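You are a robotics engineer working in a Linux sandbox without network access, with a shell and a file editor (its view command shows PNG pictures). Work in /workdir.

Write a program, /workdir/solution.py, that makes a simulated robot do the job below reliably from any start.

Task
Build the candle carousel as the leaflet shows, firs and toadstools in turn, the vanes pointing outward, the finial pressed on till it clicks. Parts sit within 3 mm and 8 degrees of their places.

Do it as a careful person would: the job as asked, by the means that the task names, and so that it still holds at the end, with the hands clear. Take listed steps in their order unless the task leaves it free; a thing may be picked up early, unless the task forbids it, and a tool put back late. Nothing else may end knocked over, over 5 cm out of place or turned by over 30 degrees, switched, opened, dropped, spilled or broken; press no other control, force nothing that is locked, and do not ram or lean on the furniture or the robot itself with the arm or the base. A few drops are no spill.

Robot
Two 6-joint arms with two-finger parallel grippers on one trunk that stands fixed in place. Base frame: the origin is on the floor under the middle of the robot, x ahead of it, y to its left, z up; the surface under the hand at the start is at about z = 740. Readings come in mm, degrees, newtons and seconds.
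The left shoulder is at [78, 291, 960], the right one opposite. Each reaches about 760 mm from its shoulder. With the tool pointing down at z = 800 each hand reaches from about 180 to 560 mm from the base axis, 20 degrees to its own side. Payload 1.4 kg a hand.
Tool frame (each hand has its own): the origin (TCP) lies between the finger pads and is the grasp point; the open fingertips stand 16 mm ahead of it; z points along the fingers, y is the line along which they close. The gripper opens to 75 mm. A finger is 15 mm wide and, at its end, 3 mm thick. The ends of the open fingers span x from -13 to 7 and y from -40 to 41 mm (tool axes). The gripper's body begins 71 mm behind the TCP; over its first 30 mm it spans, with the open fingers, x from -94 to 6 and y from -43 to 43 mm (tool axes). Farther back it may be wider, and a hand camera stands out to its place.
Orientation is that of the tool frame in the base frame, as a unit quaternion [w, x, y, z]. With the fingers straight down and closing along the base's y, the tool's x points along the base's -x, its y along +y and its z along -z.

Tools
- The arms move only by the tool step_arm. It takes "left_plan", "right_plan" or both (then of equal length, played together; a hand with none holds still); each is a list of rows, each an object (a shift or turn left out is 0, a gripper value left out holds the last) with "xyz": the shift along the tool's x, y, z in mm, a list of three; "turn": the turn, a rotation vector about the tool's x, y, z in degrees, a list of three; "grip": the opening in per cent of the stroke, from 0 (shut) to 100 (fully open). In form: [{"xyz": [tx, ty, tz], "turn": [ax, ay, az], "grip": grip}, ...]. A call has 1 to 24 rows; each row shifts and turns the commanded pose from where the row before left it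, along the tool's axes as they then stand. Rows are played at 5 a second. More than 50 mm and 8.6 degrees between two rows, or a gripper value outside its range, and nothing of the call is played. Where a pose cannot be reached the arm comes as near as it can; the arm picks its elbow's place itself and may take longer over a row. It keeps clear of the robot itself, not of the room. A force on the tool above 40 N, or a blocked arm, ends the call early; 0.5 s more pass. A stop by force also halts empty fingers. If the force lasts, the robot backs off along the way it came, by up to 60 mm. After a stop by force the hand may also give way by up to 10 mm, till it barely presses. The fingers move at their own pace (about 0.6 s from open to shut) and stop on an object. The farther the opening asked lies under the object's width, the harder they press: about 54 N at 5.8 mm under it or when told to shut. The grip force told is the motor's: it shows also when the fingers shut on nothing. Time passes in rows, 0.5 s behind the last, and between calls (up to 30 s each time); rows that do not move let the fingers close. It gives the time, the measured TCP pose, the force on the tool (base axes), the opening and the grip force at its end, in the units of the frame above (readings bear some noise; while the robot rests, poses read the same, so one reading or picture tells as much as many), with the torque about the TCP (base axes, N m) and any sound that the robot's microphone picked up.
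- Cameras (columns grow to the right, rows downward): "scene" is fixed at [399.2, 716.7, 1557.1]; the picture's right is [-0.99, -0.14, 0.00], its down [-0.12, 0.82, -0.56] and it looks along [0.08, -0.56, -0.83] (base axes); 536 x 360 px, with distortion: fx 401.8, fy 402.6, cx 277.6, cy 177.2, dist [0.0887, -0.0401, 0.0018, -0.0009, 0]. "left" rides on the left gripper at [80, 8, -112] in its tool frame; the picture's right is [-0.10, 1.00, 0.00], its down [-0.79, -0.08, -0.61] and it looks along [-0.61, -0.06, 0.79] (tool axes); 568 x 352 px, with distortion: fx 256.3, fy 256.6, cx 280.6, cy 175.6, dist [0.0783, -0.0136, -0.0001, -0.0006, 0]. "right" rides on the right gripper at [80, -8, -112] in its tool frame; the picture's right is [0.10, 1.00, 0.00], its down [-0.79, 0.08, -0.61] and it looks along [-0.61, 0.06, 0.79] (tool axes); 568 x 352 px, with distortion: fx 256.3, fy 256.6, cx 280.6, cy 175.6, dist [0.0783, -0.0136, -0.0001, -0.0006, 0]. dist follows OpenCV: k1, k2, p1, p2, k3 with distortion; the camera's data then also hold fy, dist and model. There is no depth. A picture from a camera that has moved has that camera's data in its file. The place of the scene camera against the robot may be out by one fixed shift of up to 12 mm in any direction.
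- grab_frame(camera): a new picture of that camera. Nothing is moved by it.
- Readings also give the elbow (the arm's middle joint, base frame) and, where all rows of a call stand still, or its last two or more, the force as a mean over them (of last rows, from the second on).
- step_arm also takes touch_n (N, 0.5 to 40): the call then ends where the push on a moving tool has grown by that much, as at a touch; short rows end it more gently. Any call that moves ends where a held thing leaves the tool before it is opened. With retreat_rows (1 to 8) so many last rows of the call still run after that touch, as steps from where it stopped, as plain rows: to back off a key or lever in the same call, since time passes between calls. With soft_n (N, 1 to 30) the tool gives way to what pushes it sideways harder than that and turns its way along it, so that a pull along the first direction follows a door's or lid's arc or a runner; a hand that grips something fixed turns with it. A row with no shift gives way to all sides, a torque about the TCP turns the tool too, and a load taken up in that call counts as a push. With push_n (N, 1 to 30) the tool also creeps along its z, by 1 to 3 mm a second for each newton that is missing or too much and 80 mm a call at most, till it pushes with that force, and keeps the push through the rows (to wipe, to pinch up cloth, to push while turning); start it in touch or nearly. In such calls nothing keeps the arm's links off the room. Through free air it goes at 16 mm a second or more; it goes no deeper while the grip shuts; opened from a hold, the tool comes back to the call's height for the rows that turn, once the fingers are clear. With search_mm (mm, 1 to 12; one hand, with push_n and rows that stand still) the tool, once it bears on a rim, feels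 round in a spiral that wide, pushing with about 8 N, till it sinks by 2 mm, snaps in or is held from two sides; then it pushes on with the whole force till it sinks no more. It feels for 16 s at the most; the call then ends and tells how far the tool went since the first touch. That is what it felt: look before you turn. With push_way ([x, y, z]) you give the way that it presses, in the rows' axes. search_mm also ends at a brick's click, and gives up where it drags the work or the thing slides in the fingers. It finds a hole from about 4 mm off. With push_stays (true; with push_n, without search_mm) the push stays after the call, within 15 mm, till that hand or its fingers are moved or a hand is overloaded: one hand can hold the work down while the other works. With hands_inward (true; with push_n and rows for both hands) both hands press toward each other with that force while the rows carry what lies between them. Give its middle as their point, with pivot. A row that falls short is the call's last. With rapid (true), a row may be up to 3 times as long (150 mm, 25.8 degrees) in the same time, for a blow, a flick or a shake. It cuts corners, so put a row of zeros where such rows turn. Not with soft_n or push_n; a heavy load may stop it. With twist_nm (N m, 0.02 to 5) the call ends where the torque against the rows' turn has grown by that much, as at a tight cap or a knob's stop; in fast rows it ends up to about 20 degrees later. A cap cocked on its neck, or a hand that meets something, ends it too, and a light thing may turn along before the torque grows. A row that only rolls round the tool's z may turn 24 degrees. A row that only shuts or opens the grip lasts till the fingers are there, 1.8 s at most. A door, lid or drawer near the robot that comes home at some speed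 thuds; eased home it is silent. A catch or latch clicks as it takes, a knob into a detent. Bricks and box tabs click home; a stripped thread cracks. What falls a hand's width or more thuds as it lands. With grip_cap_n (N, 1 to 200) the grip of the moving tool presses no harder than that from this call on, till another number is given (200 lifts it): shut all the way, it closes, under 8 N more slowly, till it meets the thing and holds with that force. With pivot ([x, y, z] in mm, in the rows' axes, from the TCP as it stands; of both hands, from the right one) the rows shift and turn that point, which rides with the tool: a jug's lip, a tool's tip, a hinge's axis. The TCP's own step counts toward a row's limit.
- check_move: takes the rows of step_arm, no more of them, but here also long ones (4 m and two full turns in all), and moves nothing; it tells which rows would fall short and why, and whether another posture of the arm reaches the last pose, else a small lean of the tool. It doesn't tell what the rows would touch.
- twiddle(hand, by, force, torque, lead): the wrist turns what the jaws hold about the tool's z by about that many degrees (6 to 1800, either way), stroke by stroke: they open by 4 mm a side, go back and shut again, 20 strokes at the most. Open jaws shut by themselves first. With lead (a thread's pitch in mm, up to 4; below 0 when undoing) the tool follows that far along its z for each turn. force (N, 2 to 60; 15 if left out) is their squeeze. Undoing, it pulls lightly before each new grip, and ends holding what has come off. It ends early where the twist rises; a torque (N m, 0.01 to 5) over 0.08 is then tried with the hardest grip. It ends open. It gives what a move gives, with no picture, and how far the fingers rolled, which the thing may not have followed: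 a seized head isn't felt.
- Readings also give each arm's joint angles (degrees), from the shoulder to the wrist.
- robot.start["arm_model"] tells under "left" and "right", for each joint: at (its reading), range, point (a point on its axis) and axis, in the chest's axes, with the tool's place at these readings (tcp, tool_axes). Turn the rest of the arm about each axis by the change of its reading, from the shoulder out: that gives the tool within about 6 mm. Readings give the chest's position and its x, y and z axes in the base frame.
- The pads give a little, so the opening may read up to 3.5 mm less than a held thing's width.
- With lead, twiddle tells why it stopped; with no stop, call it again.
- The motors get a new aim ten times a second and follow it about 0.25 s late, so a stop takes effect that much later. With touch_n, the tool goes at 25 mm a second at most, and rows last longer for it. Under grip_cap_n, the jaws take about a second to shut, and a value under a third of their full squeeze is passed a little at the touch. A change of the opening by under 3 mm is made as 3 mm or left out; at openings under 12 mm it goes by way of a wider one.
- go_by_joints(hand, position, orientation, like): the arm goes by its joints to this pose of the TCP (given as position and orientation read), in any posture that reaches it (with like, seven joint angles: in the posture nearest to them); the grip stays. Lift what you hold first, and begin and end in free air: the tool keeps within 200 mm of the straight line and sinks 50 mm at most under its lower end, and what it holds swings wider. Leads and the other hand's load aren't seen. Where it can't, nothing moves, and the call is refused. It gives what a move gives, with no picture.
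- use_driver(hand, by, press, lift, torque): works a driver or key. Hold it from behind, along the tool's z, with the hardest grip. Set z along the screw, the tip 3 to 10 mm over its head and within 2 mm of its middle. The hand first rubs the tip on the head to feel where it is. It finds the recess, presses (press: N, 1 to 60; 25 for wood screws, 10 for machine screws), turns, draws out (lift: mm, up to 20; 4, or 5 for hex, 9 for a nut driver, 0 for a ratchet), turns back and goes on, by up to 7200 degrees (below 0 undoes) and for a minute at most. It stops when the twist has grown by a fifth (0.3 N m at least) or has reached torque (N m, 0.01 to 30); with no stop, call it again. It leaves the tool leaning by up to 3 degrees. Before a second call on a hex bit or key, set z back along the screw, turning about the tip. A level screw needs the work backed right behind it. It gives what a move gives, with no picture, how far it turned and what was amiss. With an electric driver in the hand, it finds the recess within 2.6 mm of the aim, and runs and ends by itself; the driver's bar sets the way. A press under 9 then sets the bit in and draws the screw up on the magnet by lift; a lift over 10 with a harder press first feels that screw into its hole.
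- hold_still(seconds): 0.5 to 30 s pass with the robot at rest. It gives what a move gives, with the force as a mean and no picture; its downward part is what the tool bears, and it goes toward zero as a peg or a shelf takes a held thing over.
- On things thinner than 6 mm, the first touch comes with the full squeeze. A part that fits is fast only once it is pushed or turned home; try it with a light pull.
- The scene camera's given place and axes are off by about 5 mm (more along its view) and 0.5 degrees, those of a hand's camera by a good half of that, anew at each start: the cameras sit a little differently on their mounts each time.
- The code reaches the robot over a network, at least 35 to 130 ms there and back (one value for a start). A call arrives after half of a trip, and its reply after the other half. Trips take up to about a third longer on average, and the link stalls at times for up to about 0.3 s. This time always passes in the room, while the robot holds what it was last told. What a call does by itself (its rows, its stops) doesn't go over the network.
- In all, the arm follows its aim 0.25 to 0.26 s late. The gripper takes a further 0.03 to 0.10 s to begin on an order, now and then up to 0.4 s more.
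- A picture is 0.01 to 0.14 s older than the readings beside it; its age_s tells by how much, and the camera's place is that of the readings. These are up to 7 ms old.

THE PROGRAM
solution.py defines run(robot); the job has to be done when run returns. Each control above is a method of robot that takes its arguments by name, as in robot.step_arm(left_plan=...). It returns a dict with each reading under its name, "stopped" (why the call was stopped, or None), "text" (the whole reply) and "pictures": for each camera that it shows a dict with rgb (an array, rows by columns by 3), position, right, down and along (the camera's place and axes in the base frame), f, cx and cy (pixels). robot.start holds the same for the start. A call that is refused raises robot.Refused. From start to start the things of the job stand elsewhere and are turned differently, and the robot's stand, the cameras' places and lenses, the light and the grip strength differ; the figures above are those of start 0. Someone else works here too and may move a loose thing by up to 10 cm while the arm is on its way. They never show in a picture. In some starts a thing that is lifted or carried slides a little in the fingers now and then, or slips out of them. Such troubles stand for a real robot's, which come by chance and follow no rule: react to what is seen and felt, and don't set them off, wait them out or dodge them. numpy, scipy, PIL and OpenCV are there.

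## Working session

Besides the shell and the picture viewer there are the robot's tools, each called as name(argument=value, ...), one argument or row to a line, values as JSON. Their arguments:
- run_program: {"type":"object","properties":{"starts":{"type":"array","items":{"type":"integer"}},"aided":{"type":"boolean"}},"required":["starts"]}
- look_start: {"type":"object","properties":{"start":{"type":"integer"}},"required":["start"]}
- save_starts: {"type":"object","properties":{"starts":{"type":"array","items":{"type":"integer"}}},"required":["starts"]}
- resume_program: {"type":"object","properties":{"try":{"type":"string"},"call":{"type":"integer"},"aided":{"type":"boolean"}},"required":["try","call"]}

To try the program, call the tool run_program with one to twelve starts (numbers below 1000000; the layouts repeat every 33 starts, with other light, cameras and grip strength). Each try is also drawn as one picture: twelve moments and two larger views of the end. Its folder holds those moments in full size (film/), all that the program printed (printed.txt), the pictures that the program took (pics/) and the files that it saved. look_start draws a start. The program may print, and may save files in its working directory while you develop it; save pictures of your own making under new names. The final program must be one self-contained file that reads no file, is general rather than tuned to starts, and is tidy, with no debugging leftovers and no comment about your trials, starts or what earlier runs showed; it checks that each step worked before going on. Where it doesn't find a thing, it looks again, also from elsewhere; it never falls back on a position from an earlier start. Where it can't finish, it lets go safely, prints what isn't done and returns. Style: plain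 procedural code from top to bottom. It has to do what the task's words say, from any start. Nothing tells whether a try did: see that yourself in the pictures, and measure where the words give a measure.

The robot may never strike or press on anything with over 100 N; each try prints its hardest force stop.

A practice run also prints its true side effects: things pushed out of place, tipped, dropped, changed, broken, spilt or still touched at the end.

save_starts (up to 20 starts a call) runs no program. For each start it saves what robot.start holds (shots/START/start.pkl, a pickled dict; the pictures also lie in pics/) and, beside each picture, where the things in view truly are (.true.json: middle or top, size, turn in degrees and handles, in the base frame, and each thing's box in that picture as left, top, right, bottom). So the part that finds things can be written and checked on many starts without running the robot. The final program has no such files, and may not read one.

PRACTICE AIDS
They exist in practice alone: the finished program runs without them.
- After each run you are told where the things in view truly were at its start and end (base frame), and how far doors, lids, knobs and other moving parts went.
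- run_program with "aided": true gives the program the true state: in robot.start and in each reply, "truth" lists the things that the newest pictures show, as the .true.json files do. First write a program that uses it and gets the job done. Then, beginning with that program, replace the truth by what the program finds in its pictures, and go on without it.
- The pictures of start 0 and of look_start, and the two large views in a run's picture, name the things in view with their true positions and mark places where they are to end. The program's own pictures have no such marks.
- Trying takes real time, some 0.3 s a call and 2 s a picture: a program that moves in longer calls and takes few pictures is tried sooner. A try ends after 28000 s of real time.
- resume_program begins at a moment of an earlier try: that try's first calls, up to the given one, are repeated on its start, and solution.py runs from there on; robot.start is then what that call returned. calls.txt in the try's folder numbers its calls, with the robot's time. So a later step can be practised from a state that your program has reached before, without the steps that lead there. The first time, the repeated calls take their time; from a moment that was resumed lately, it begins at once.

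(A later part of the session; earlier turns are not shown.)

```bash
cd /workdir && cat src/e_move.py src/f_look.py
```

```text
# ---------------------------------------------------------------- keeping clear of things

def thinned(points, step):
    """Fewer of a gripper's points: so far apart near the fingertips, and wider with the distance from them."""
    level = np.round(np.log2(1 + norm(points) / 30))[:, None]
    return points[np.unique(np.c_[np.round(points / step / 2 ** level), level], axis=0, return_index=True)[1]]


GRIPPER = RANDOM.permutation([(*point, side) for side, body in ((-1, FINGERS[-1]), (1, FINGERS[1]), (0, PALM))
                              for point in thinned(body.skin, 2.5)])
ARM_RADIUS = 55
STAND_POINTS = skin([block((80, 166), (-430, 430), (800, 860))], 8)


def leaflet_on(ends, back):
    """A search tree over the face of the leaflet, from the two ends of its foot and the way it leans."""
    along, up = grid(np.linspace(0, 1, 80), np.arange(0, 300, 6))
    return cKDTree(ends[0] + np.outer(along, ends[1] - ends[0]) + np.outer(up, UP + 0.33 * back))


def gripper_points(gap, stride=1):
    """Points on a gripper with one gap or several, and how much room each of them needs."""
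    return GRIPPER[::stride, :3] + np.multiply.outer(gap, GRIPPER[::stride, 3:] / 2 * Y), 1.5 + norm(GRIPPER[::stride, :3]) / 16


def body_points(hand, q, gap, load=None, stride=1):
    """Points on a hand, its load and (the last eight) its arm for rows of joints, and the room that each needs."""
    points, needs = gripper_points(gap, stride)
    load = np.zeros((0, 3)) if load is None else load[::stride]
    _, elbow, end, wrist, tool = (nudged(hand.origin, hand.errors[6:]) @ link for link in links(q + hand.errors[:6]))
    forearm = elbow[:, None, :3, 3] + (end - elbow)[:, None, :3, 3] * np.linspace(0, 1, 7)[:, None]
    return (np.concatenate([apply(tool @ hand.fix, points), apply(tool @ hand.fix, load), forearm, wrist[:, None, :3, 3]], 1),
            np.r_[needs, [1.5] * len(load), [ARM_RADIUS] * 8])


def floor_height(points):
    """The height of the mat, or of the table beside it."""
    x, y = points[..., 0], points[..., 1]
    return np.where((x > MAT_X[0] - 3) & (x < MAT_X[1] + 3) & (abs(y) < MAT_Y[1] + 3), 0, TABLE_Z)


def surroundings(job, hand, ignore=(), partner=True):
    """Search trees over what a hand must not touch, each with the extra room it needs."""
    things = [apply(world(part), part.shape.skin) for part in job.parts
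              if part is not hand.held and part not in ignore]
    clouds = [(np.concatenate([KIT.skin[KIT.skin[:, 2] > 1], job.leaflet.data, apply(job.stand.T, STAND_POINTS), *things]), 0)]
    if partner:
        second = other(job, hand)
        points = body_points(second, second.q[None], second.gap)[0][0]
        clouds += [(points[:-8], 15), (points[-8:], ARM_RADIUS + 15)]
    return [Bag(tree=cKDTree(cloud, balanced_tree=False), extra=extra, low=cloud.min(0), high=cloud.max(0))
            for cloud, extra in clouds]


def room(around, points, needs, enough=10):
    """For each row of points the least room, up to enough, that they have beyond their needs."""
    spare = points[..., 2] - floor_height(points) - (needs - 2)
    for cloud in around:
        reach = needs + cloud.extra + enough
        near = ((points > cloud.low - reach[:, None]) & (points < cloud.high + reach[:, None])).all(-1)
        for group in (near & (needs < 6), near & (needs >= 6) & (needs < 30), near & (needs >= 30)):
            if group.any():
                column = np.nonzero(group)[1]
                distance = cloud.tree.query(points[group], distance_upper_bound=reach[column].max())[0]
                spare[group] = np.minimum(spare[group], distance - needs[column] - cloud.extra)
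    return np.minimum(spare.min(-1), enough)


def load_points(hand):
    return None if hand.held is None else apply(hand.held.T, hand.held.shape.skin[::3])


def between(a, b, step):
    """Rows of joints from a to b, about so many mm apart at the hand, that start and end gently."""
    poses = links(a + np.linspace(0, 1, 9)[:, None] * (b - a))[-1]
    steps = offset(poses[:-1], poses[1:])
    length = 8 * np.maximum(norm(steps[:, :3]), 5 * norm(steps[:, 3:])).max()
    share = np.linspace(0, 1, int(1.5 * length / step) + 2)[1:, None]
    return a + share ** 2 * (3 - 2 * share) * (b - a)


# ---------------------------------------------------------------- moving

def record(job, reply):
    for hand in job.hands:
        hand.q = solve_joints(inv(hand.foot) @ read_pose(reply, hand.name))
        hand.gap, hand.force = reply[hand.name + '_finger_gap'], np.array(reply[hand.name + '_force'])
        hand.tool = node(tool_pose(hand))
        if hand.held is not None:
            hand.held.parent = hand.tool
    return reply


def play(job, hand, path, **options):
    """Commands rows of joints. Returns whether they were all played."""
    for first in range(0, len(path), 24):
        poses = links(np.array([hand.aim, *path[first:first + 24]]))[-1]
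        steps = inv(poses[:-1]) @ poses[1:]
        plan = [dict(xyz=step[:3, 3].tolist(), turn=turn_vector(step).tolist()) for step in steps]
        reply = record(job, job.robot.step_arm(**{hand.name + '_plan': plan}, **options))
        hand.aim = np.array(path[first + len(plan) - 1])
        if reply['stopped'] or 'out of reach' in reply['text']:
            hand.aim = hand.q.copy()
            return False
    return True


def waysides(hand, q):
    """Rows of joints by which a hand may leave a pose, or come to it."""
    tool = tool_pose(hand, q)
    outward = unit(tool[:3, 3] * (1, 1, 0))
    poses = [at(0, 0, lift) @ tool for lift in (50, 100, 170)]
    poses += [at(0, 0, 20) @ tool @ at(0, 0, -60), frame(40 * outward + 60 * UP) @ tool, frame(50 * outward + 10 * UP) @ tool]
    tucked = [q + share * (np.r_[q[0], REST[1:]] - q) for share in (0.4, 1)]
    return [q] + [way for way in [*joints_for(hand, np.array(poses)), *tucked] if joint_room(way) > -2]


def route(job, hand, goal, around=None):
    """Corners of a free way from where the hand is to the goal's joints, or None. A roomy way is preferred."""
    around = around or surroundings(job, hand)
    load = load_points(hand)

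    def spare(q):
        return room(around, *body_points(hand, q, hand.gap, load), enough=15)

    def is_free(a, b, growth):
        path = between(a, b, 18)
        distances = norm(links(path)[-1][:, None, :3, 3] - links(ends)[-1][:, :3, 3])
        wanted = np.minimum(12, (least + growth * distances).min(1))
        return all((spare(path[k::4]) >= wanted[k::4] - 1).all() for k in range(min(4, len(path))))

    ends = np.array([hand.q, goal])
    least = spare(ends)
    ways = [[a, b] for a in waysides(hand, hand.q) for b in waysides(hand, goal)]
    ways += [[a, REST * (hand.side * share, 1, 1, 1, 1, 1), b] for a, b in ways for share in (-3, 1)]
    ways.sort(key=lambda way: norm(np.diff([hand.q, *way, goal], axis=0)).sum() + 5 * len(way))
    for growth in (0.2, 0.03):
        known = {}
        for way in ways:
            legs = {a.tobytes() + b.tobytes(): (a, b) for a, b in zip([hand.q, *way], [*way, goal]) if norm(a - b) > 1e-6}
            if all(known.get(key, True) for key in legs) and all(
                    key in known or known.setdefault(key, is_free(*leg, growth)) for key, leg in legs.items()):
                return [b for a, b in legs.values()]
    return None


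REST = np.array([8.0, -18, 12, 75, 0, 0])


def follow(job, hand, corners, step=36):
    path = [q for a, b in zip([hand.aim, *corners], corners) for q in between(a, b, step)]
    return play(job, hand, path)


def travel(job, hand, goal):
    corners = route(job, hand, goal)
    return corners is not None and follow(job, hand, corners)


def rest(job, hand):
    return travel(job, hand, REST * (hand.side, 1, 1, 1, 1, 1))


def set_grip(job, hand, gap, **options):
    record(job, job.robot.step_arm(**{hand.name + '_plan': [dict(grip=float(np.clip(gap / 0.75, 0, 100)))]}, **options))


LAG = np.array([0.25, 0.5, 0.45, 0.35, 0.4, 0.3])
SHAKE = np.array([0.3, 0.7, -0.5, 0.5, -0.45, 0.35])


def line_to(hand, goal, rows, pivot=(0, 0, 0)):
    """Rows of joints that take the tool straight to a pose."""
    start = tool_pose(hand)
    return joints_for(hand, nudged(start, np.linspace(0, 1, rows + 1)[1:, None] * offset(start, goal, pivot), pivot))


def glide(job, hand, goal, step=8, **options):
    """Moves straight to a pose, with each joint aimed ahead by what its friction makes it lag."""
    way = offset(tool_pose(hand), goal)
    path = line_to(hand, goal, int(max(norm(way[:3]), 4 * norm(way[3:])) / step) + 2)
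    if joint_room(path).min() < -4:
        return False
    return play(job, hand, path + LAG * np.clip((path[-1] - hand.q) / 0.15, -1, 1), **options)


def shaken(path, first, last):
    """A path with a fading tremble on it, which frees the joints from their friction."""
    return path + (np.linspace(first, last, len(path)) * (-1) ** np.arange(len(path)))[:, None] * SHAKE


# ---------------------------------------------------------------- looking

def ramp(value, low, high):
    return np.clip((value - low) / (high - low), 0, 1)


def colour_maps(view):
    """How much each pixel looks like each material, from 0 to 255. The mat's colour serves as the neutral grey."""
    r, g, b = cv2.split(np.log(view.image + 4) - np.float32(np.median(view.hand.greys, 0)))
    red = ramp(r - 2 * g + b, 0.08, 0.3) * ramp(r - g, 0.15, 0.35)
    green, gold = ramp(2 * g - r - b, 0.12, 0.35) * (1 - ramp(r - g, 0.05, 0.22)), ramp(g - b, 0.4, 0.75)
    warm, plain, anything = ramp(r - b, 0.08, 0.25), (1 - red) * (1 - green), np.ones_like(r)
    pale = plain * (1 - ramp(r - b, 0.22, 0.38))
    maps = (warm * plain * (1 - ramp(g - b, 0.5, 0.9)), plain * (1 - warm), red, green,
            plain * (1 - ramp(g - b, 0.1, 0.3)), gold, anything, anything, pale, pale * ramp(g - np.median(g[g > 3.5]), 0, 0.2))
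    return np.uint8(255 * np.array(maps))


def mat_colours(job, view):
    """A list with the logarithm of the mat's colour in a view; it is empty where too little of the mat shows."""
    points = block(np.arange(-200, 110, 14), np.arange(-390, 391, 14), 0)
    seen = apply(inv(world(view.camera)), points)
    uv = project(view, seen)
    good = in_picture(view, uv) & (seen[:, 2] > 50)
    good[good] = in_sight(eye(view), points[good], [*view.blockers, job.kit])
    if good.sum() < 100:
        return []
    logs = np.log(sample(view.image, uv[good][None])[0] + 4)
    return [np.median(logs - logs.mean(1, keepdims=True), 0)]


def take_picture(job, hand):
    picture = job.robot.grab_frame(camera=hand.name)['pictures'][hand.name]
    tool, second = hand.tool, other(job, hand)
    return Bag(hand=hand, tool=tool, camera=node(hand.mount, tool), rgb=picture['rgb'], likeness=None, ridges=None,
               image=cv2.GaussianBlur(picture['rgb'].astype(np.float32), (0, 0), 0.6),
               size=np.array(picture['rgb'].shape[1::-1]), focal=np.array([picture['f'], picture.get('fy', picture['f'])]),
               centre=np.array([picture['cx'], picture['cy']]), distortion=np.array(picture.get('dist', np.zeros(5))),
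               blockers=[*gripper_nodes(hand, tool, 1.2), *gripper_nodes(second, second.tool, 3), job.stand])


def fit_mount(hand, views):
    """Finds where the camera sits on the gripper from the outlines of the fingers."""
    tool = node(np.eye(4))
    camera = node(hand.mount, tool)
    pairs = []
    for view in views:
        fingers = [node(finger.T, tool, finger.shape) for finger in view.blockers[:2]]
        pairs += [(Bag(**{**vars(view), 'camera': camera, 'blockers': fingers, 'likeness': None}), f) for f in fingers]
    fit(pairs, [loose(camera, spread(3, 0.15))], [], (8, 5, 3, 2, 1.5))
    hand.mount = camera.T


def mat_pattern(cell):
    """The kit as seen from above: 1 for wood, -1 for the mat and 0 where either may be."""
    x, y = np.meshgrid(np.arange(-330, 331, cell), np.arange(-330, 331, cell))
    pattern = np.where((x > MAT_X[0]) & (x < MAT_X[1]) & (abs(y) < 260), -1, 0)
    wood = cKDTree(KIT.skin[KIT.skin[:, 2] > 3, :2]).query(np.dstack([x, y]), distance_upper_bound=cell)[0] < cell
    return np.where(wood, 2, pattern).astype(np.float32)


def mask_of(view, bodies, width=7):
    mask = np.zeros(view.rgb.shape[:2], np.uint8)
    for body in bodies:
        to_camera = inv(world(view.camera)) @ world(body)
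        for solid in body.shape.solids:
            points = apply(to_camera, solid)
            if (points[:, 2] > 5).all():
                cv2.fillConvexPoly(mask, cv2.convexHull(project(view, points).round().astype(np.int32)), 1)
    return cv2.dilate(mask, np.ones((width, width), np.uint8)) > 0


def search_kit(hand, view, cell=6):
    """Finds the kit anywhere in a view, and sets the arm's origin and the view's tool pose by it."""
    red, _, blue = np.moveaxis(view.image, 2, 0)
    warmth = (red - blue) / (red + blue + 20)
    usable = ~mask_of(view, view.blockers[:3]) & (red + blue > 50)
    level = cv2.threshold(np.uint8(np.clip(warmth[usable], -0.2, 0.25) * 500 + 110), 0, 1, cv2.THRESH_OTSU)[0]
    woody = np.clip((warmth * 500 + 110 - level) / 25, -1, 1).astype(np.float32) * usable
    pattern = mat_pattern(cell)
    half = len(pattern) // 2
    xs, ys = np.arange(-100, 1150, cell), np.arange(-700, 800, cell)
    ground = np.dstack([*np.meshgrid(xs, ys), np.full((len(ys), len(xs)), 760)])
    best = (-np.inf,)
    for tilt in np.transpose(grid((-4, 0, 4), (-4, 0, 4))):
        tool = nudged(hand.foot @ links(hand.q)[-1], np.r_[0, 0, 0, tilt, 0])
        points = apply(inv(tool @ hand.mount), ground)
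        uv = project(view, points)
        plan = sample(woody, uv) * (in_picture(view, uv) & (points[..., 2] > 50))
        for yaw in range(-39, 40, 3):
            turned = cv2.warpAffine(pattern, cv2.getRotationMatrix2D((half, half), -yaw, 1), pattern.shape)
            _, score, _, (i, j) = cv2.minMaxLoc(cv2.matchTemplate(plan.astype(np.float32), turned, cv2.TM_CCORR))
            best = max(best, (score, tool, at(xs[i + half], ys[j + half], 749) @ spin(yaw)), key=lambda b: b[0])
    hand.origin, view.tool.T = inv(best[2]) @ hand.foot, inv(best[2]) @ best[1]


def place_stand(job):
    """Places the robot's stand by where the hands truly are when they read a pose in front of it."""
    known = [hand for hand in job.hands if hand.sightings]
    read = np.array([at(300, 250 * hand.side, 880) @ pointing(0, 10) for hand in known])
    true = np.array([tool_pose(hand, solve_joints(inv(hand.foot) @ pose)) for hand, pose in zip(known, read)])
    ahead = np.cross(true[0, :3, 3] - true[1, :3, 3], UP) if len(known) == 2 else known[0].origin[:3, 0]
    heading = spin(np.degrees(np.arctan2(ahead[1], ahead[0])))
    job.stand.T = frame(true[:, :3, 3].mean(0)) @ heading @ frame(-read[:, :3, 3].mean(0))


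def scene(job):
    return [job.kit, *job.parts]


def look(job, hand):
    """Takes a picture and finds from the kit in it where the camera truly was."""
    view = take_picture(job, hand)
    if hand.sightings:
        slopes = error_slopes(hand, hand.q[None])[1][0]
        doubt = slopes @ hand.doubt @ slopes.T + 2 * UNEXPLAINED
    else:
        fit_mount(hand, [view])
        view.camera.T = hand.mount
        search_kit(hand, view)
        doubt = spread(20, 3)
    view.likeness = colour_maps(view)
    pairs = [(view, job.kit)] + [(view, part) for part in job.parts if part.steady]
    for widening in (1, 9):
        unknown = loose(view.tool, widening * doubt)
        widest = 7.5 * np.sqrt(widening * np.trace(doubt[3:, 3:]))
        lines, weight = fit(pairs, [unknown], scene(job), [w for w in (18, 12, 8, 5, 3) if w < widest] + [2, 1.2])
        view.match, count = agreement(lines)
        view.found = view.match > 0.42 and count > 80
        if view.found:
            learn_errors(hand, view.tool.T, weight - unknown.weight)
            place_stand(job)
            break
        view.tool.T, weight = unknown.prior, np.linalg.inv(doubt)
    view.doubt = np.linalg.inv(weight)
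    if view.found and len(hand.greys) < 12:
        hand.greys += mat_colours(job, view)
    return view


def pointing(heading, pitch, roll=0):
    """The tool's orientation: straight down, pitched forward, and headed so far to the left."""
    return spin(heading) @ spin(180 - np.asarray(pitch, float), Y) @ spin(roll)


def view_poses(hand, target, distances):
    """Reachable joints from which the camera sees a target above its own fingers, and the ways it then looks."""
    heading, pitch, distance, across = grid(range(-180, 180, 12), range(-10, 71, 8), distances, (-0.4, 0, 0.4))
    tools = pointing(heading, pitch)
    ways = (tools[:, :3, :3] @ unit(np.c_[np.full(len(across), -0.33), across, np.ones(len(across))])[..., None])[..., 0]
    tools[:, :3, 3] = target - distance[:, None] * ways - apply(tools, hand.mount[:3, 3])
    q = joints_for(hand, tools)
    good = joint_room(q) > 2
    return Bag(q=q[good], ways=ways[good], distance=distance[good], across=abs(across[good]), tools=tools[good])


def go_and_look(job, hand, poses, cost, points, ignore=()):
    """Looks from the cheapest of the poses that is free, can be reached and has the points in sight."""
    around = surroundings(job, hand)
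    second = other(job, hand)
    bodies = [job.kit, job.stand, *[p for p in job.parts if not any(p is i for i in ignore)],
              *gripper_nodes(second, second.tool, 3)]
    tries = 0
    for k in np.argsort(cost)[:400]:
        if in_sight(apply(poses.tools[k], hand.mount[:3, 3]), points, bodies).mean() < 0.7:
            continue
        if room(around, *body_points(hand, poses.q[k][None], hand.gap, load_points(hand)), enough=15)[0] < 14:
            continue
        corners = route(job, hand, poses.q[k], around)
        if corners is not None and follow(job, hand, corners):
            return look(job, hand)
        tries += 1
        if tries > 5:
            break
    return None


def find_kit(job, hand):
    """Looks over the table from up high until the kit is found."""
    for heading, pitch in ((-25, 20), (-10, 30), (-40, 25), (-25, 8)):
        pose = at(320, 190 * hand.side, 1000) @ pointing(heading * hand.side, pitch)
        follow(job, hand, [solve_joints(inv(hand.foot) @ pose)])
        view = look(job, hand)
        if view.found:
            return view
    return None


def survey(job, hand):
    """Views that cover this hand's half of the table from several sides."""
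    views = []
    shoulder = hand.origin[:3, 3]
    for x, y, swing in ((-20, 100, -10), (90, 120, 20), (90, 350, -15), (-40, 370, 25), (-150, 240, 45),
                        (-200, 380, 70), (-170, 120, 10), (-170, 350, -30), (0, 420, -50), (-60, 230, -45),
                        (-200, 200, -80), (-225, 20, 20)):
        target = np.array([x, y * hand.side, 0.0])
        poses = view_poses(hand, target, (330, 370, 410))
        wanted = spin(swing * hand.side)[:3, :3] @ unit((target - shoulder) * (1, 1, 0)) * 0.6 - 0.8 * UP
        cost = angle(poses.ways, wanted) + 0.15 * poses.distance + 30 * poses.across + 99 * (poses.tools[:, 2, 3] < 200)
        views.append(go_and_look(job, hand, poses, cost, target + ring(30, 6, 35)))
    return [view for view in views if view is not None]


def new_job(robot):
    job = Bag(robot=robot, kit=node(np.eye(4), shape=KIT), parts=[], stand=node(at(-480, -70, -749), shape=STAND, doubt=6),
              leaflet=leaflet_on(block(170, (-380, 380), TABLE_Z), X),
              hands=[new_hand(robot.start, 'left', 1), new_hand(robot.start, 'right', -1)])
    record(job, robot.start)
    return job
```

```bash
cd /workdir && cat src/g_find.py
```

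```text
# ---------------------------------------------------------------- finding the parts
# Each kind has a mark: a patch of colour with its area in mm2, the point on the part that it stands for, and how far
# that point may be from the patch's middle. The rests are the part's own directions that are up as it stands or lies.

def mark(material, areas, point, slack, *rests):
    return Bag(material=material, areas=areas, point=np.array(point, float), slack=slack, rests=unit([UP, *rests]))


MARKS = dict(turntable=mark(BRIGHT, (1200, 8500), (0, 0, 33.8), 14, UP, (5, 0, 9), (5, 0, 9), (9, 0, -4)),
             beam=mark(RED, (500, 5000), (0, 0, 4.5), 24, UP, UP, (0, 5, 8), Y),
             hub=mark(RED, (150, 1500), (0, 0, 18), 22, UP, (5, 0, 9), (5, 0, 9), (6, 0, -8)),
             candle=mark(RED, (100, 1200), (0, 0, 32), 5, X),
             toadstool=mark(RED, (100, 750), (0, 0, 32.5), 3, (4, 0, 1), (1, 0, -1)),
             fir=mark(GREEN, (100, 1000), (0, 0, 31), 3, (5, 0, -1), (3, 0, 1)),
             finial=mark(GOLD, (120, 600), (0, 0, BALL), 3),
             vane=mark(RED, (8, 190), apply(BLADE, (56, 0, 0)), 2, (8, -95, 31), (8, -95, 31), (15, -99, 0),
                       (-7, -45, 89), (-25, -60, 76), (-10, 41, -91), (8, 94, -33), (15, 99, 0)),
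             pillar=mark(WOOD, (300, 2600), (0, 0, 60), 12, X))
HOMES = dict(candle=CANDLE_RACK, pillar=PILLAR_RACK)
SURE, LIKELY = 0.58, 0.44
FLIPPED_VANE, FLIPPED_BEAM = BLADE @ spin(180, X) @ inv(BLADE), at(0, 0, 9) @ spin(180, X)


def on_table(points):
    """Whether points are where a part may be."""
    return ((points > (-290, -560, TABLE_Z - 6)) & (points < (220, 560, 130))).all(-1)


def blobs(job, view, key):
    """The rays to the patches in a view that may be a mark, and the patches' solid angles."""
    mask = (view.likeness[key.material] > 110) & ~mask_of(view, view.blockers[:3] + job.parts, 5)
    count, labels, stats, middles = cv2.connectedComponentsWithStats(np.uint8(mask))
    vivid = np.bincount(labels[view.likeness[key.material] > 200], minlength=count) > 1
    ways = rays(view, np.nan_to_num(middles))
    sizes = stats[:, 4] * (ways @ world(view.camera)[:3, 2]) ** 3 / view.focal.prod()
    reach = (eye(view)[2] - 25) / np.maximum(-ways[:, 2], 0.01)
    keep = (on_table(eye(view) + reach[:, None] * ways) & vivid & (reach < 700)
            & (sizes * reach ** 2 > 0.7 * key.areas[0]) & (sizes * reach ** 2 < 2 * key.areas[1]))
    return ways[keep], sizes[keep]


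def anchors(job, views, key):
    """Places where rays to a mark's colour meet, those that the most views agree on first."""
    found = [blobs(job, view, key) for view in views]
    ways, sizes = (np.concatenate(column) for column in zip(*found))
    owner = np.repeat(np.arange(len(views)), [len(size) for _, size in found])
    eyes = np.array([eye(view) for view in views])[owner]
    i, j = np.nonzero((owner[:, None] < owner) & (ways @ ways.T < np.cos(np.radians(7))))
    across = np.cross(ways[i], ways[j])
    reach = (np.cross(eyes[j] - eyes[i], ways[j]) * across).sum(1) / (across ** 2).sum(1)
    points = eyes[i] + reach[:, None] * ways[i]
    points = points[on_table(points) & (abs(((eyes[j] - eyes[i]) * unit(across)).sum(1)) < 1.5 * key.slack + 1)]
    reach = points @ ways.T - (eyes * ways).sum(1)
    misses = norm(points[:, None] - eyes - reach[..., None] * ways)
    fitting = (reach > 30) & (sizes * reach ** 2 > key.areas[0]) & (sizes * reach ** 2 < key.areas[1])
    votes = fitting * np.maximum(0, 1 - (misses / (2 * key.slack + 1.5)) ** 2)
    places = []
    while len(points) and len(places) < 40 and votes.sum(1).max() > 1.2:
        best = votes.sum(1).argmax()
        flats = votes[best, :, None, None] * (np.eye(3) - ways[:, :, None] * ways[:, None])
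        place = np.linalg.solve(flats.sum(0), np.einsum('nij,nj->i', flats, eyes))
        witnesses = len(views_of(job, views, place, len(views)))
        if witnesses > 1 and on_table(place) and job.leaflet.query(place)[0] > 12:
            places.append((votes[best].sum() / (witnesses + 3), place))
        votes *= np.where(votes[best] > 0, 0.6, 1) * (norm(points - points[best]) > 1.2 * key.slack + 8)[:, None]
    return [place for _, place in sorted(places, key=lambda entry: -entry[0])]


def ridge_maps(view):
    """For eight directions, how near each pixel is to a picture edge that faces that way, from 0 to 255."""
    if view.ridges is None:
        grey = view.image.mean(2, keepdims=True)
        mixed = np.concatenate([grey, np.sqrt(3) * (view.image - grey)], 2) / np.float32(1)
        dx, dy = (cv2.Sobel(mixed.astype(np.float32), -1, k, 1 - k, scale=1 / 8) for k in (1, 0))
        xx, xy, yy = (dx * dx).sum(2), (dx * dy).sum(2), (dy * dy).sum(2)
        contrast = (xx + yy) / (0.06 * grey[..., 0] + 3) ** 2
        facing = np.arctan2(2 * xy, xx - yy)
        maps = [contrast / (1 + contrast) * ramp(np.cos(facing - k * np.pi / 4), 0.3, 0.85) for k in range(8)]
        view.ridges = np.array([cv2.GaussianBlur(cv2.dilate(np.uint8(255 * m), None), (0, 0), 1) for m in maps])
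    return view.ridges


def explained(job, view):
    """The pixels of a view that show a gripper or an edge of a known thing."""
    mask = np.zeros(view.rgb.shape[:2], np.uint8)
    for body in scene(job):
        u, v = contour(view, body, [body], 1).uv.round().astype(int).T
        mask[v, u] = 1
    return (cv2.dilate(mask, np.ones((5, 5), np.uint8)) > 0) | mask_of(view, view.blockers)


def rate(views, body, poses, count):
    """A quick score for many poses of a shape, from about so many of its edge samples in each view."""
    total, weight = np.zeros(len(poses)), np.full(len(poses), 1e-6)
    for view in views:
        ridges, to_camera = ridge_maps(view), inv(world(view.camera)) @ poses
        edges = body.edges[RANDOM.permutation(len(body.edges))]
        eyes = inv(to_camera)[:, :3, 3]

        def showing(rows, origins):
            left, right = (origins @ n.T > (n * rows[:, :3]).sum(1) for n in (rows[:, 6:9], rows[:, 9:12]))
            return left, right, (left != right) | (left & (rows[:, 14] > 0))

        edges = edges[:int(count / showing(edges, eyes[:8])[2].mean())]
        left, right, shows = showing(edges, eyes)
        pose, row = np.nonzero(shows)
        R = to_camera[pose, :3, :3]
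        points = np.einsum('nij,nj->ni', R, edges[row, :3]) + to_camera[pose, :3, 3]
        uv = project(view, points)
        tangent = np.einsum('nij,nj->ni', R, edges[row, 3:6])
        tangent = tangent[:, :2] - tangent[:, 2:] * points[:, :2] / points[:, 2:]
        normal = unit(tangent)[:, ::-1] * (-1, 1)
        (u, v), (ul, vl), (ur, vr) = (np.clip(uv + k * normal + 0.5, 0, view.size - 1).astype(int).T for k in (0, -2, 2))
        colour = np.minimum(view.likeness[np.where(left[pose, row], edges[row, 12], ANY).astype(int), vl, ul],
                            view.likeness[np.where(right[pose, row], edges[row, 13], ANY).astype(int), vr, ur]) / 255
        ridge = ridges[np.round(np.arctan2(normal[:, 1], normal[:, 0]) * 8 / np.pi).astype(int) % 8, v, u] / 255
        length, seen = norm(tangent) * edges[row, 15], in_picture(view, uv) & ~view.covered[v, u]
        total += np.bincount(pose, length * np.where(seen, (0.2 + 0.8 * colour) * (0.3 + 0.7 * ridge), 0.3), len(poses))
        weight += np.bincount(pose, length, len(poses))
    return total / weight


def ground_gap(body, poses):
    """How high above the mat or the table a shape's lowest point is."""
    points = apply(poses, body.corners[::1 + len(body.corners) // 60])
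    return (points[..., 2] - floor_height(points)).min(-1)


def likely_poses(views, kind, place, slack):
    """The best few poses of a kind near a place, by a search that narrows round by round.

    The place is that of the part's mark or, with more slack than the mark's, of its middle.
    """
    key, body = MARKS[kind], SHAPES[kind]
    count = 20000 if slack > key.slack and kind == 'vane' else 6000 if kind == 'vane' or slack > 10 else 1200
    ups = key.rests[RANDOM.integers(len(key.rests), size=count)]
    wobble = RANDOM.normal(size=(count, 3)) * RANDOM.choice([1, 1, 8, 8, 25], (count, 1)) * (kind != 'finial')
    poses = (frame(place + RANDOM.normal(size=(count, 3)) * slack * (0.6 if slack > 10 else 0.4))
             @ spin(RANDOM.uniform(0, 360, count)) @ turn(wobble) @ turn(unit(np.cross(ups, UP)) * angle(ups, UP)[:, None])
             @ frame(-(body.middle if slack > key.slack else key.point)))
    if slack > 10:
        poses[:, 2, 3] -= ground_gap(body, poses)
    for keep, samples, size in ((150, 20, 1), (60, 40, 0.6), (30, 70, 0.35), (30, 120, 0)):
        gaps = ground_gap(body, poses)
        poses, gaps = poses[gaps > -6], gaps[gaps > -6]
        if not len(poses):
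            return []
        scores = rate(views, body, poses, samples) - 0.04 * ramp(abs(gaps), 2, 8)
        poses = poses[np.argsort(-scores)[:keep]]
        if size:
            steps = RANDOM.normal(size=(9, len(poses), 6)) * size * np.repeat([1 + slack / 8, 6 * (kind != 'finial')], 3)
            poses = np.r_[poses, nudged(poses, steps, key.point).reshape(-1, 4, 4)]
    distinct = []
    for pose in poses:
        if all(difference(kind, pose, known) > 7 for known in distinct):
            distinct.append(pose)
    return distinct[:3]


def difference(kind, a, b):
    """How far apart two poses of a part are, in mm, leaving out turns that don't change its form."""
    points = dict(vane=[(0, 0, 0), (70, 0, 20)], beam=[(-80, 0, 4.5), (80, 0, 4.5)], finial=[(0, 0, BALL)])
    points = np.array(points.get(kind, [(0, 0, 0), 2 * SHAPES[kind].middle * UP]), float)
    return min(norm(apply(a, points) - apply(b, points[::way])).max() for way in ((1, -1) if kind == 'beam' else (1,)))


def views_of(job, views, place, most, own=None):
    """The nearest views that have a place in sight."""
    def sees(view):
        seen = apply(inv(world(view.camera)), place + ring(10, 4, 6))
        bodies = [*view.blockers, *[body for body in scene(job) if body is not own]]
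        return (seen[:, 2].min() > 30 and in_picture(view, project(view, seen)).all()
                and in_sight(eye(view), place + ring(10, 4, 6), bodies).sum() > 1)

    return sorted(filter(sees, views), key=lambda view: norm(eye(view) - place))[:most]


def new_part(kind, T):
    return node(T, shape=SHAPES[kind], kind=kind, steady=False, views=[])


def find_spin(job, views, body):
    """Turns the turntable or the hub about its axis until its holes lie on those in the pictures."""
    start, scores = body.T, []
    turns = np.arange(-45, 45, 4) if body.kind == 'turntable' else np.arange(-30, 30, 4)
    for degrees in turns:
        body.T = start @ spin(degrees)
        lines = fit([(view, body) for view in views], [], scene(job), (2,))[0]
        scores.append(sum(line.match[line.left == DARK].sum() for line in lines))
    body.T = start @ spin(turns[np.argmax(scores)] * (max(scores) > 4))


def refine(job, part, views, doubt, widths):
    """Fits a part to views. Returns how well it matches them, leaving out the worst view of every three."""
    bodies = [body for body in scene(job) if body is not part] + [part]
    lines = fit([(view, part) for view in views], [loose(part, doubt, MARKS[part.kind].point)], bodies, widths)[0]
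    return agreement(sorted(lines, key=lambda line: line.match.mean())[len(lines) // 3:])[0]


def levelled(kind, pose):
    """The nearest upright pose of a part, with its mark in the same place."""
    way = unit(np.cross(pose[:3, 2], UP))
    return nudged(pose, np.r_[0, 0, 0, way * angle(pose[:3, 2], UP)], MARKS[kind].point)


def is_possible(job, part):
    """Whether a part is on the table, and inside other things by no more than its peg."""
    points = apply(part.T, part.shape.skin[::1 + len(part.shape.skin) // 200])
    inside = (points[:, 2] < floor_height(points) - 2) | (job.leaflet.query(points)[0] < 12)
    for body in scene(job):
        local, planes = apply(inv(world(body)), points), body.shape.planes
        inside |= (planes[..., :3] @ local.T + planes[..., 3:]).max(1).min(0) < 0.5
    return inside.mean() < (0.3 if part.kind in HOMES else 0.15) and on_table(apply(part.T, part.shape.middle))


def best_at(job, views, kind, place, slack):
    """The part of a kind that best explains the views of a place, or None."""
    views, best = views_of(job, views, place, 6), None
    poses = likely_poses(views[:5], kind, place, slack) if len(views) > 1 else []
    for pose in poses + [pose @ FLIPPED_VANE for pose in poses[:2] if kind == 'vane']:
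        part = new_part(kind, pose)
        part.match = refine(job, part, views, spread(4, 0.01 if kind == 'finial' else 8), (4, 2.5, 1.5))
        if (best is None or part.match > best.match) and is_possible(job, part):
            best = part
    if best is None:
        return None
    if kind == 'beam' and best.T[2, 2] < 0:
        best.T = best.T @ FLIPPED_BEAM
    if angle(best.T[:3, 2], UP) < 22:
        upright = new_part(kind, levelled(kind, best.T))
        upright.match = refine(job, upright, views, spread(3, (0.1, 0.1, 3)), (2.5, 1.5))
        lies_flat = kind == 'beam' and upright.match > SURE and abs(ground_gap(upright.shape, upright.T)) < 1.5
        best = upright if lies_flat or upright.match > best.match - 0.025 else best
    best.views = views
    return best


def ground_map(job, views, points, value):
    """The mean of a value that the views' pixels have at points, where no known thing is in the way."""
    total, weight = np.zeros(points.shape[:2]), np.full(points.shape[:2], 0.5)
    for view in views:
        seen = apply(inv(world(view.camera)), points)
        uv = project(view, seen)
        free = np.float32(~mask_of(view, view.blockers + scene(job), 5) & ~view.covered)
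        trust = sample(free, uv) * in_picture(view, uv) * (seen[..., 2] > 30) / (1 + (norm(seen) / 500) ** 8)
        total, weight = total + trust * sample(np.float32(value(view)), uv), weight + trust
    return total / weight


def ground_points(xs, ys, height):
    points = np.dstack([*np.meshgrid(xs, ys), np.zeros((len(ys), len(xs)))])
    return points + (floor_height(points) + height)[..., None] * UP


def leftovers(job, views):
    """The places where the views show edges that no known thing explains, the plainest first."""
    points = ground_points(np.arange(-260, 220, 4), np.arange(-520, 521, 4), 8)
    score = ground_map(job, views, points, lambda view: ramp(1.0 * ridge_maps(view).max(0), 50, 150))
    clear = job.leaflet.query(points)[0] > 20
    score, places = cv2.GaussianBlur(score * clear * on_table(points), (0, 0), 2.5), []
    while len(places) < 16 and score.max() > 0.1:
        places.append(points.reshape(-1, 3)[score.argmax()])
        score[norm(points - places[-1]) < 45] = 0
    return places


def find_leaflet(job, views):
    """Finds the foot of the leaflet, where the bare table ends, and puts its leaning face on that."""
    points = ground_points(np.arange(135, 360, 3), np.arange(-390, 391, 10), 0)
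    pale = ground_map(job, views, points, lambda view: view.likeness[PALE] / 255) > 0.4
    feet = points[np.arange(len(points)), pale.argmax(1)][pale.any(1)]
    if len(feet) > 10:
        pairs = feet[RANDOM.integers(len(feet), size=(200, 2))]
        ways = unit(pairs[:, 1] - pairs[:, 0] + 1e-3 * Y)
        on_line = norm(np.cross(feet - pairs[:, :1], ways[:, None])) < 5
        feet, back = feet[on_line[on_line.sum(1).argmax()]], np.cross(ways[on_line.sum(1).argmax()], UP)
        ends = feet.mean(0) + np.outer((-1, 1), unit(feet[-1] - feet[0])) * max(210, 420 - norm(feet[-1] - feet[0]) / 2)
        job.leaflet = leaflet_on(ends, back * np.sign(back[0]))
        job.feet=feet


def is_taken(job, place):
    return any(gap_to(body.shape, apply(inv(world(body)), place[None])) < 1 for body in scene(job))


def missing(job, kind):
    return COUNTS[kind] - sum(part.kind == kind for part in job.parts)


def accept(job, part):
    """Adds a part that was found, unless all of its kind are known or its place is taken."""
    taken = [p for p in job.parts if p.kind == part.kind and difference(p.kind, world(p), part.T) < 16]
    if missing(job, part.kind) and not taken and is_possible(job, part):
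        job.parts.append(part)


def search_places(job, views, kind, places, slack):
    """Adds the parts of a kind that the views plainly show near the places. Returns those that they may show."""
    doubtful = []
    for place in places:
        if missing(job, kind) and (slack > 10 or not is_taken(job, place)):
            part = best_at(job, views, kind, place, slack)
            DEBUG(kind, place, part)
            if part is not None and part.match > SURE:
                accept(job, part)
            elif part is not None and part.match > LIKELY:
                doubtful.append(part)
    return doubtful


def find_parts(job, views):
    """Finds the parts that aren't known yet: in their racks, by their marks, and last by any edges left over."""
    for kind, homes in HOMES.items():
        for home in homes[:len(homes) * bool(missing(job, kind))]:
            part = new_part(kind, home)
            part.views = views_of(job, views, apply(home, MARKS[kind].point), 6)
            part.match = refine(job, part, part.views, spread(1.5, 1), (3, 1.5))
            if part.match > LIKELY and not is_taken(job, apply(part.T, MARKS[kind].point)):
                job.parts.append(part)
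    doubtful = []
    for view in views:
        view.covered = explained(job, view)
    find_leaflet(job, views)
    for by_mark in (True, False):
        for kind in ('candle', 'toadstool', 'fir', 'finial', 'vane', 'turntable', 'hub', 'beam', 'pillar'):
            if missing(job, kind):
                for view in views:
                    view.covered = explained(job, view)
                places = anchors(job, views, MARKS[kind])[:14] if by_mark else leftovers(job, views)
                doubtful += search_places(job, views, kind, places, MARKS[kind].slack if by_mark else 30)
    for part in sorted(doubtful, key=lambda part: -part.match):
        accept(job, part)


DEBUG = lambda *a: None
```

```bash
cd /workdir && cat src/h_plan.py tp.py
```

```text
# ---------------------------------------------------------------- ways to hold the parts
# A set of grasps has the tool's poses on the part (T), the part's width between the fingers, and a cost for each.

OPENING, RELEASE, BACK_OFF = 14.0, 9.0, 45.0
ROUND = spin(np.arange(0, 360, 10))
SYMMETRY = dict({kind: ROUND for kind in SHAPES}, beam=np.array([np.eye(4), spin(180), FLIPPED_BEAM, FLIPPED_BEAM @ spin(180)]),
                vane=spin([0]))


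def suits(kind, grasp, width):
    """Whether the open gripper gets to a grasp, and closes on it, without meeting another bit of the part."""
    points = apply(inv(grasp), SHAPES[kind].skin[::2])
    folded = np.c_[points[:, 0], abs(points[:, 1]) - width / 2, points[:, 2]]
    return (gap_to(FINGERS[1], folded) > -1.1 and gap_to(PALM, points) > 6
            and all(gap_to(FINGERS[1], folded + (0, -OPENING / 2, back)) > 2 for back in (10, 20, 35)))


def grasp_set(rows):
    return Bag(**dict(zip(('T', 'width', 'cost'), map(np.array, zip(*rows)))))


def grasps_at(kind, spots):
    """The grasps that close along the y axis of the spots, from all round that axis and at several depths."""
    return grasp_set([(T, width, cost + 0.5 * abs(depth - depths[0])) for spot, width, cost, depths in spots
                      for pitch, depth in zip(*grid(range(-180, 180, 10), depths))
                      for T in [spot @ pointing(0, pitch) @ at(0, 0, -depth)] if suits(kind, T, width)])


def both_ways(spot, *rest):
    return [(spot, *rest), (spot @ spin(180), *rest)]


SPOTS = dict(
    turntable=[(at(0, 0, 68), 13.8, 0, (2,)), (at(0, 0, 125), 5.7, 6, (2,))],
    fir=[(at(0, 0, 19), 24.4, 0, (6, 10)), (at(0, 0, 30.5), 20.4, 8, (7,)), (at(0, 0, 10.5), 11.6, 4, (8, 11))],
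    toadstool=[(at(0, 0, 29), 24.8, 0, (2, 8)), (at(0, 0, 16), 14, 0, (6, 10))],
    pillar=[(at(0, 0, 62), 15.1, 0, (2, 8)), (at(0, 0, 102), 15.9, 5, (3, 8))],
    candle=[(at(0, 0, 45), 13.8, 0, (2, 8)), (at(0, 0, 12), 13.8, 8, (2, 8))],
    beam=[(at(x, 0, 4.5), 18, abs(x) / 12, (10.5, 8)) for x in (-45, -25, 25, 45)]
    + [(at(x, 0, 4.5) @ spin(90, X), 9, 6, (5,)) for x in (-40, 40)],
    hub=[(at(0, 0, 33), 12, 0, (7, 10)), (at(-26, 0, 18) @ spin(90, X), 12, 8, (5,)),
         (at(-26, 0, 18) @ spin(-90, X), 12, 8, (5,))],
    vane=both_ways(at(0, 0, 20.5), 11.6, 0, (10, 8))
    + [s for x, cost, depths in ((30, 4, (8, 12)), (58, 7, (8, 13, 18))) for s in both_ways(BLADE @ at(x, 0) @ spin(90, X), 2, cost, depths)]
    + both_ways(BLADE @ at(62, 0), 36, 16, (8, 11)),
    finial=[(at(0, 0, BALL), 22, 0, (6, 9))])
GRASPS = {kind: grasps_at(kind, spots) for kind, spots in SPOTS.items()}
AXLES = dict(turntable=GRASPS['turntable'], hub=grasps_at('hub', [(at(0, 0, 35), 11.2, 0, (9,)), (at(0, 0, 44), 5.2, 3, (10,))]))


def hold_of(hand):
    return grasp_set([(inv(hand.held.T), hand.width, 0)])


# ---------------------------------------------------------------- choosing how to take, to pass and to set a part

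SWAP_COST, TOO_DEAR = 22, 70


def strain(hand, q):
    """A cost for joints that are near their limits, near the robot's body or where something went wrong before."""
    cost = 0.4 * np.maximum(0, 14 - joint_room(q)) + 0.02 * abs(q[..., 4]) + 0.02 * abs(q[..., 5])
    cost += 0.5 * np.maximum(0, -28 - q[..., 1]) + 0.8 * np.maximum(0, -48 - q[..., 2])
    return cost + sum(15 * np.exp(-(norm(q - bad) / 20) ** 2) for bad in hand.shunned)


def tightness(spare):
    return np.where(spare > 0, 12 / (1 + np.maximum(spare, 0)) - 1, np.inf)


def pose_costs(hand, tools, gaps, around, lift, slack=0, load=None):
    """Costs of tool poses that the open hand enters along its fingers and leaves upward.

    There is a row of poses for each gap. The cost is infinite where a pose won't do or its row has better ones.
    """
    costs, spare = np.full(tools.shape[:2], np.inf), np.full(tools.shape[:2], 10.0)
    q = np.zeros(tools.shape[:2] + (4, 6))
    near = joint_room(joints_for(hand, tools)) > -2 * slack
    T = tools[near]
    q[near] = joints_for(hand, np.stack([T, T @ at(0, 0, -15), at(0, 0, lift) @ T, T @ at(0, 0, -BACK_OFF)], 1))
    near[near] = joint_room(q[near]).min(1) > -2 * slack
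    costs[near] = strain(hand, q[near]).max(1)
    for stations, stride, keep in (((0,), 12, 60), ((0, 2, 3), 5, 12), ((0,), 1, 4), ((1, 2, 3), 2, 2)):
        total = costs + tightness(spare)
        np.put_along_axis(costs, np.argsort(total, 1)[:, keep:], np.inf, 1)
        rows, columns = np.nonzero(np.isfinite(costs + total))
        for station, first in zip(*grid(stations, range(0, len(rows), 150))):
            some = rows[first:first + 150], columns[first:first + 150]
            points = body_points(hand, q[(*some, station)], gaps[some[0]], load, stride)
            spare[some] = np.minimum(spare[some], room(around, *points) + slack)
    return costs + tightness(spare)


def best_poses(hand, poses, grasps, opening, around, lift, slack=0, load=None):
    """For each grasp the cost and the index of the best one of a part's poses."""
    costs = pose_costs(hand, poses @ grasps.T[:, None], grasps.width + opening, around, lift, slack, load)
    return costs.min(1), costs.argmin(1)


def seat_poses(kind, seats):
    return np.concatenate([world(seat) @ SYMMETRY[kind] for seat in seats])


def takes_from(kind, T, width):
    """How the other hand may take a part that is held so: costs, and poses on the part, for each grasp and spin."""
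    grasps = GRASPS[kind]
    takes = SYMMETRY[kind][::1 + len(SYMMETRY[kind]) // 13] @ grasps.T[:, None]
    fingers = [FINGERS[side].skin + (0, side * gap / 2, -back) for side in (-1, 1) for gap, back in
               ((width, 0), (width + RELEASE, 0), (width + RELEASE, 20))]
    giver = cKDTree(np.concatenate([*fingers, thinned(PALM.skin, 1.3)]), balanced_tree=False)
    spare = np.where(angle((inv(T) @ takes)[..., :3, 2], UP) > 50, 10.0, 0)
    for opening, back, stride in ((OPENING, 0, 12), (0, 0, 3), (OPENING, 0, 3), (OPENING, 20, 6)):
        some = np.nonzero(spare > 0)
        points, needs = gripper_points(grasps.width[some[0]] + opening, stride)
        points = apply(inv(T) @ takes[some] @ at(0, 0, -back), points)
        spare[some] = np.minimum(spare[some], (giver.query(points, distance_upper_bound=40)[0] - 2 * needs).min(1, initial=10))
    return tightness(spare) + grasps.cost[:, None], takes


def meeting_tools(job, hand):
    """Many poses of a tool in the free air between the two arms, all well within its reach."""
    places = apply(job.stand.T, RANDOM.uniform((300, -110, 930), (470, 110, 1100), (40000, 3)))
    tools = frame(places, Rotation.random(len(places), random_state=RANDOM).as_matrix())
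    return tools[joint_room(joints_for(hand, tools)) > 6]


def meeting(job, kind, giver, T, width, take, take_width, arounds):
    """The cost and the giver's tool pose of the best place to pass a part from one grasp to another."""
    taker = other(job, giver)
    tools = np.array([giver.meetings, giver.meetings @ inv(T) @ take])
    q = [joints_for(hand, poses) for hand, poses in zip((giver, taker), tools)]
    costs = np.where(joint_room(q[1]) > 4, strain(giver, q[0]) + strain(taker, q[1]), np.inf)
    best = np.argsort(costs)[:min(12, np.isfinite(costs).sum())]
    if not len(best):
        return np.inf, None
    load = apply(inv(T), SHAPES[kind].corners)
    costs = sum(pose_costs(hand, poses[best, None], np.full(len(best), gap + OPENING), arounds[hand], 0, -5, load)[:, 0]
                for hand, poses, gap, load in zip((giver, taker), tools, (width, take_width), (load, None)))
    a, b = (body_points(hand, joints[best], 0, None, 12) for hand, joints in zip((giver, taker), q))
    apart = norm(a[0][:, :, None] - b[0][:, None]) - a[1][:, None] - b[1]
    costs[np.minimum(apart[:, -8:].min((1, 2)), apart[:, :, -8:].min((1, 2))) < 15] = np.inf
    return costs.min() / 2, tools[0, best[costs.argmin()]]


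def best_swap(job, kind, giver, T, width, endings, arounds, limit, twice):
    """The best change of hands after which a part can be set, at once or with a second change, or None."""
    taker, widths = other(job, giver), GRASPS[kind].width
    costs, takes = takes_from(kind, T, width)
    best, tries = Bag(cost=limit), 0
    totals = SWAP_COST + costs + (SWAP_COST + endings[giver].min() if twice else endings[taker][:, None])
    order = np.argsort((totals + twice * RANDOM.uniform(0, 10, costs.shape)).ravel())
    for k, j in zip(*np.unravel_index(order, costs.shape)):
        if not totals[k, j] < best.cost - 1 or tries > (5 if twice else 12):
            break
        tries += 1
        cost, tool = meeting(job, kind, giver, T, width, takes[k, j], widths[k], arounds)
        cost += SWAP_COST + costs[k, j] + (0 if twice else endings[taker][k])
        if twice and cost < best.cost:
            back = best_swap(job, kind, taker, takes[k, j], widths[k], endings, arounds, best.cost - cost, False)
            cost += back.cost if back else np.inf
        if cost < best.cost:
            best = Bag(cost=cost, tool=tool, T=takes[k, j], width=widths[k])
    return best if best.cost < limit else None


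def endings_for(job, kind, seats, arounds):
    """For each hand and grasp, what it costs to set a part on the best of the seats."""
    return {hand: GRASPS[kind].cost + best_poses(hand, seat_poses(kind, seats), GRASPS[kind], RELEASE, arounds[hand],
                                                 seats[0].depth + 10)[0] for hand in job.hands}


def plan_pick(job, parts, seats):
    """The part, the hand and the grasp with which one of the seats is filled most easily, or None."""
    kind, grasps = parts[0].kind, GRASPS[parts[0].kind]
    arounds = {hand: surroundings(job, hand, partner=False) for hand in job.hands}
    endings, picks = endings_for(job, kind, seats, arounds), []
    for part, hand in ((part, hand) for part in parts for hand in job.hands):
        around = surroundings(job, hand, [part], partner=False)
        costs, spins = best_poses(hand, world(part) @ SYMMETRY[kind], grasps, OPENING, around, 35)
        picks += [Bag(part=part, hand=hand, T=SYMMETRY[kind][spins[k]] @ grasps.T[k], width=grasps.width[k],
                      first=costs[k] + grasps.cost[k] / 2, cost=costs[k] + endings[hand][k], swaps=0)
                  for k in np.nonzero(np.isfinite(costs))[0]]
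    least = min(costs.min() for costs in endings.values())
    DEBUG('picks', len(picks), {h.name: (np.isfinite(e).sum(), e.min().round()) for h, e in endings.items()})  #DEV
    for twice, count in ((False, 12), (True, 3)):
        for pick in sorted(picks, key=lambda pick: pick.first + RANDOM.uniform(0, 4))[:count]:
            limit = min(2 * TOO_DEAR, *[p.cost for p in picks]) - pick.first
            if limit > (1 + twice) * SWAP_COST + least + 8:
                swap = best_swap(job, kind, pick.hand, pick.T, pick.width, endings, arounds, limit, twice)
                if swap:
                    pick.cost, pick.swaps = pick.first + swap.cost, 1 + twice
    return min((pick for pick in picks if pick.cost < np.inf), key=lambda pick: pick.cost, default=None)


def plan_seating(job, hand, seats):
    """The cost, the seat and the part's pose on it for the best way to set what a hand holds."""
    kind, around = hand.held.kind, surroundings(job, hand, partner=False)
    poses = seat_poses(kind, seats)
    cost, k = best_poses(hand, poses, hold_of(hand), RELEASE, around, seats[0].depth + 10, slack=1.2)
    return Bag(cost=cost[0], seat=seats[k[0] * len(seats) // len(poses)], T=poses[k[0]])


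def plan_swap(job, hand, seats, limit):
    kind, hold = hand.held.kind, hold_of(hand)
    arounds = {h: surroundings(job, h, [hand.held], partner=False) for h in job.hands}
    endings = endings_for(job, kind, seats, arounds)
    return (best_swap(job, kind, hand, hold.T[0], hand.width, endings, arounds, limit, False)
            or best_swap(job, kind, hand, hold.T[0], hand.width, endings, arounds, limit, True))
from dev import *
print(len(GRIPPER),{k:len(g.T) for k,g in GRASPS.items()},{k:len(g.T) for k,g in AXLES.items()})
def offline(s):
    job,V=pickle.load(open(f'/workdir/ds/{s}.pkl','rb')); job=Bag(**vars(job)); job.hands=[Bag(**vars(h)) for h in job.hands]; job.kit=node(np.eye(4),shape=KIT)
    job.parts=[new_part(k,T) for k,T,m in pickle.load(open(f'ds/p{s}.pkl','rb'))]
    job.leaflet=leaflet_on(block(230,(-380,380),TABLE_Z),X)
    for h in job.hands: h.shunned=[]; h.q=h.aim=REST*(h.side,1,1,1,1,1); h.meetings=meeting_tools(job,h); h.fix=np.eye(4)
    return job
def seat(T,parent,depth): return node(T,parent,depth=depth)
if __name__=='__main__':
 for s in map(int,sys.argv[1:]):
    job=offline(s); out=f'{s} {job.stand.T[:2,3].round()}:'; t=time.time(); done={}
    for kind in ('turntable','fir','toadstool','pillar','candle','beam','hub','vane','finial'):
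        tt,hub=done.get('turntable'),done.get('hub')
        S=dict(turntable=lambda:[seat(at(0,0,7.8),None,21.8)],fir=lambda:[seat(frame(p),tt,7.5) for p in ring(33,4,26.3)[::2]],toadstool=lambda:[seat(frame(p),tt,7.5) for p in ring(33,4,26.3)[1::2]],
          pillar=lambda:[seat(T@at(0,0,4.7),None,13) for T in PILLAR_HOLES],candle=lambda:[seat(frame(c+17.7*UP),None,12) for c in CUPS],beam=lambda:[seat(at(0,0,112.4)@spin(90),None,45.4)],
          hub=lambda:[seat(at(0,0,137.8),None,20)],vane=lambda:[seat(spin(a)@at(28,0,10.6),hub,13.4) for a in range(0,360,60)],finial=lambda:[seat(at(0,0,39),hub,9)])[kind]()
        loose_=[p for p in job.parts if p.kind==kind]; out+=' '+kind[:3]; turns=0
        while S and loose_:
            pl=plan_pick(job,loose_,S)
            if pl is None or pl.cost>TOO_DEAR:
                if S[0].parent is not None and turns<4:
                    a=[(160-np.degrees(np.arctan2(*world(x)[1::-1,3]))+180)%360-180 for x in S]; a=min(a,key=abs)
                    if abs(a)>15: S[0].parent.T=S[0].parent.T@spin(np.clip(a,-60,60)); out+=' T'; turns+=1; continue
                if pl is None: out+=f' FAIL({[(apply(p.T,p.shape.middle).round().tolist(),round(angle(p.T[:3,2],UP))) for p in loose_]})'; pl=Bag(part=loose_[0],cost=0,swaps=0,hand=job.hands[0],width=0)
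            out+=f' {pl.hand.name[0]}{"x"*pl.swaps}{pl.cost:.0f}'; loose_.remove(pl.part); turns=0
            k=int(np.argmin([abs((160-np.degrees(np.arctan2(*world(x)[1::-1,3]))+180)%360-180) for x in S]))
            if not pl.swaps and pl.width:
                pl.hand.held=pl.part; pl.part.T=inv(pl.T); pl.hand.width=pl.width; k=S.index(plan_seating(job,pl.hand,S).seat); pl.hand.held=None
            g=S.pop(k); pl.part.T,pl.part.parent=g.T@(spin(RANDOM.uniform(0,360)) if kind in('turntable','hub') else np.eye(4)),g.parent; done[kind]=pl.part
    print(out,f'{time.time()-t:.0f}s',flush=True)
```

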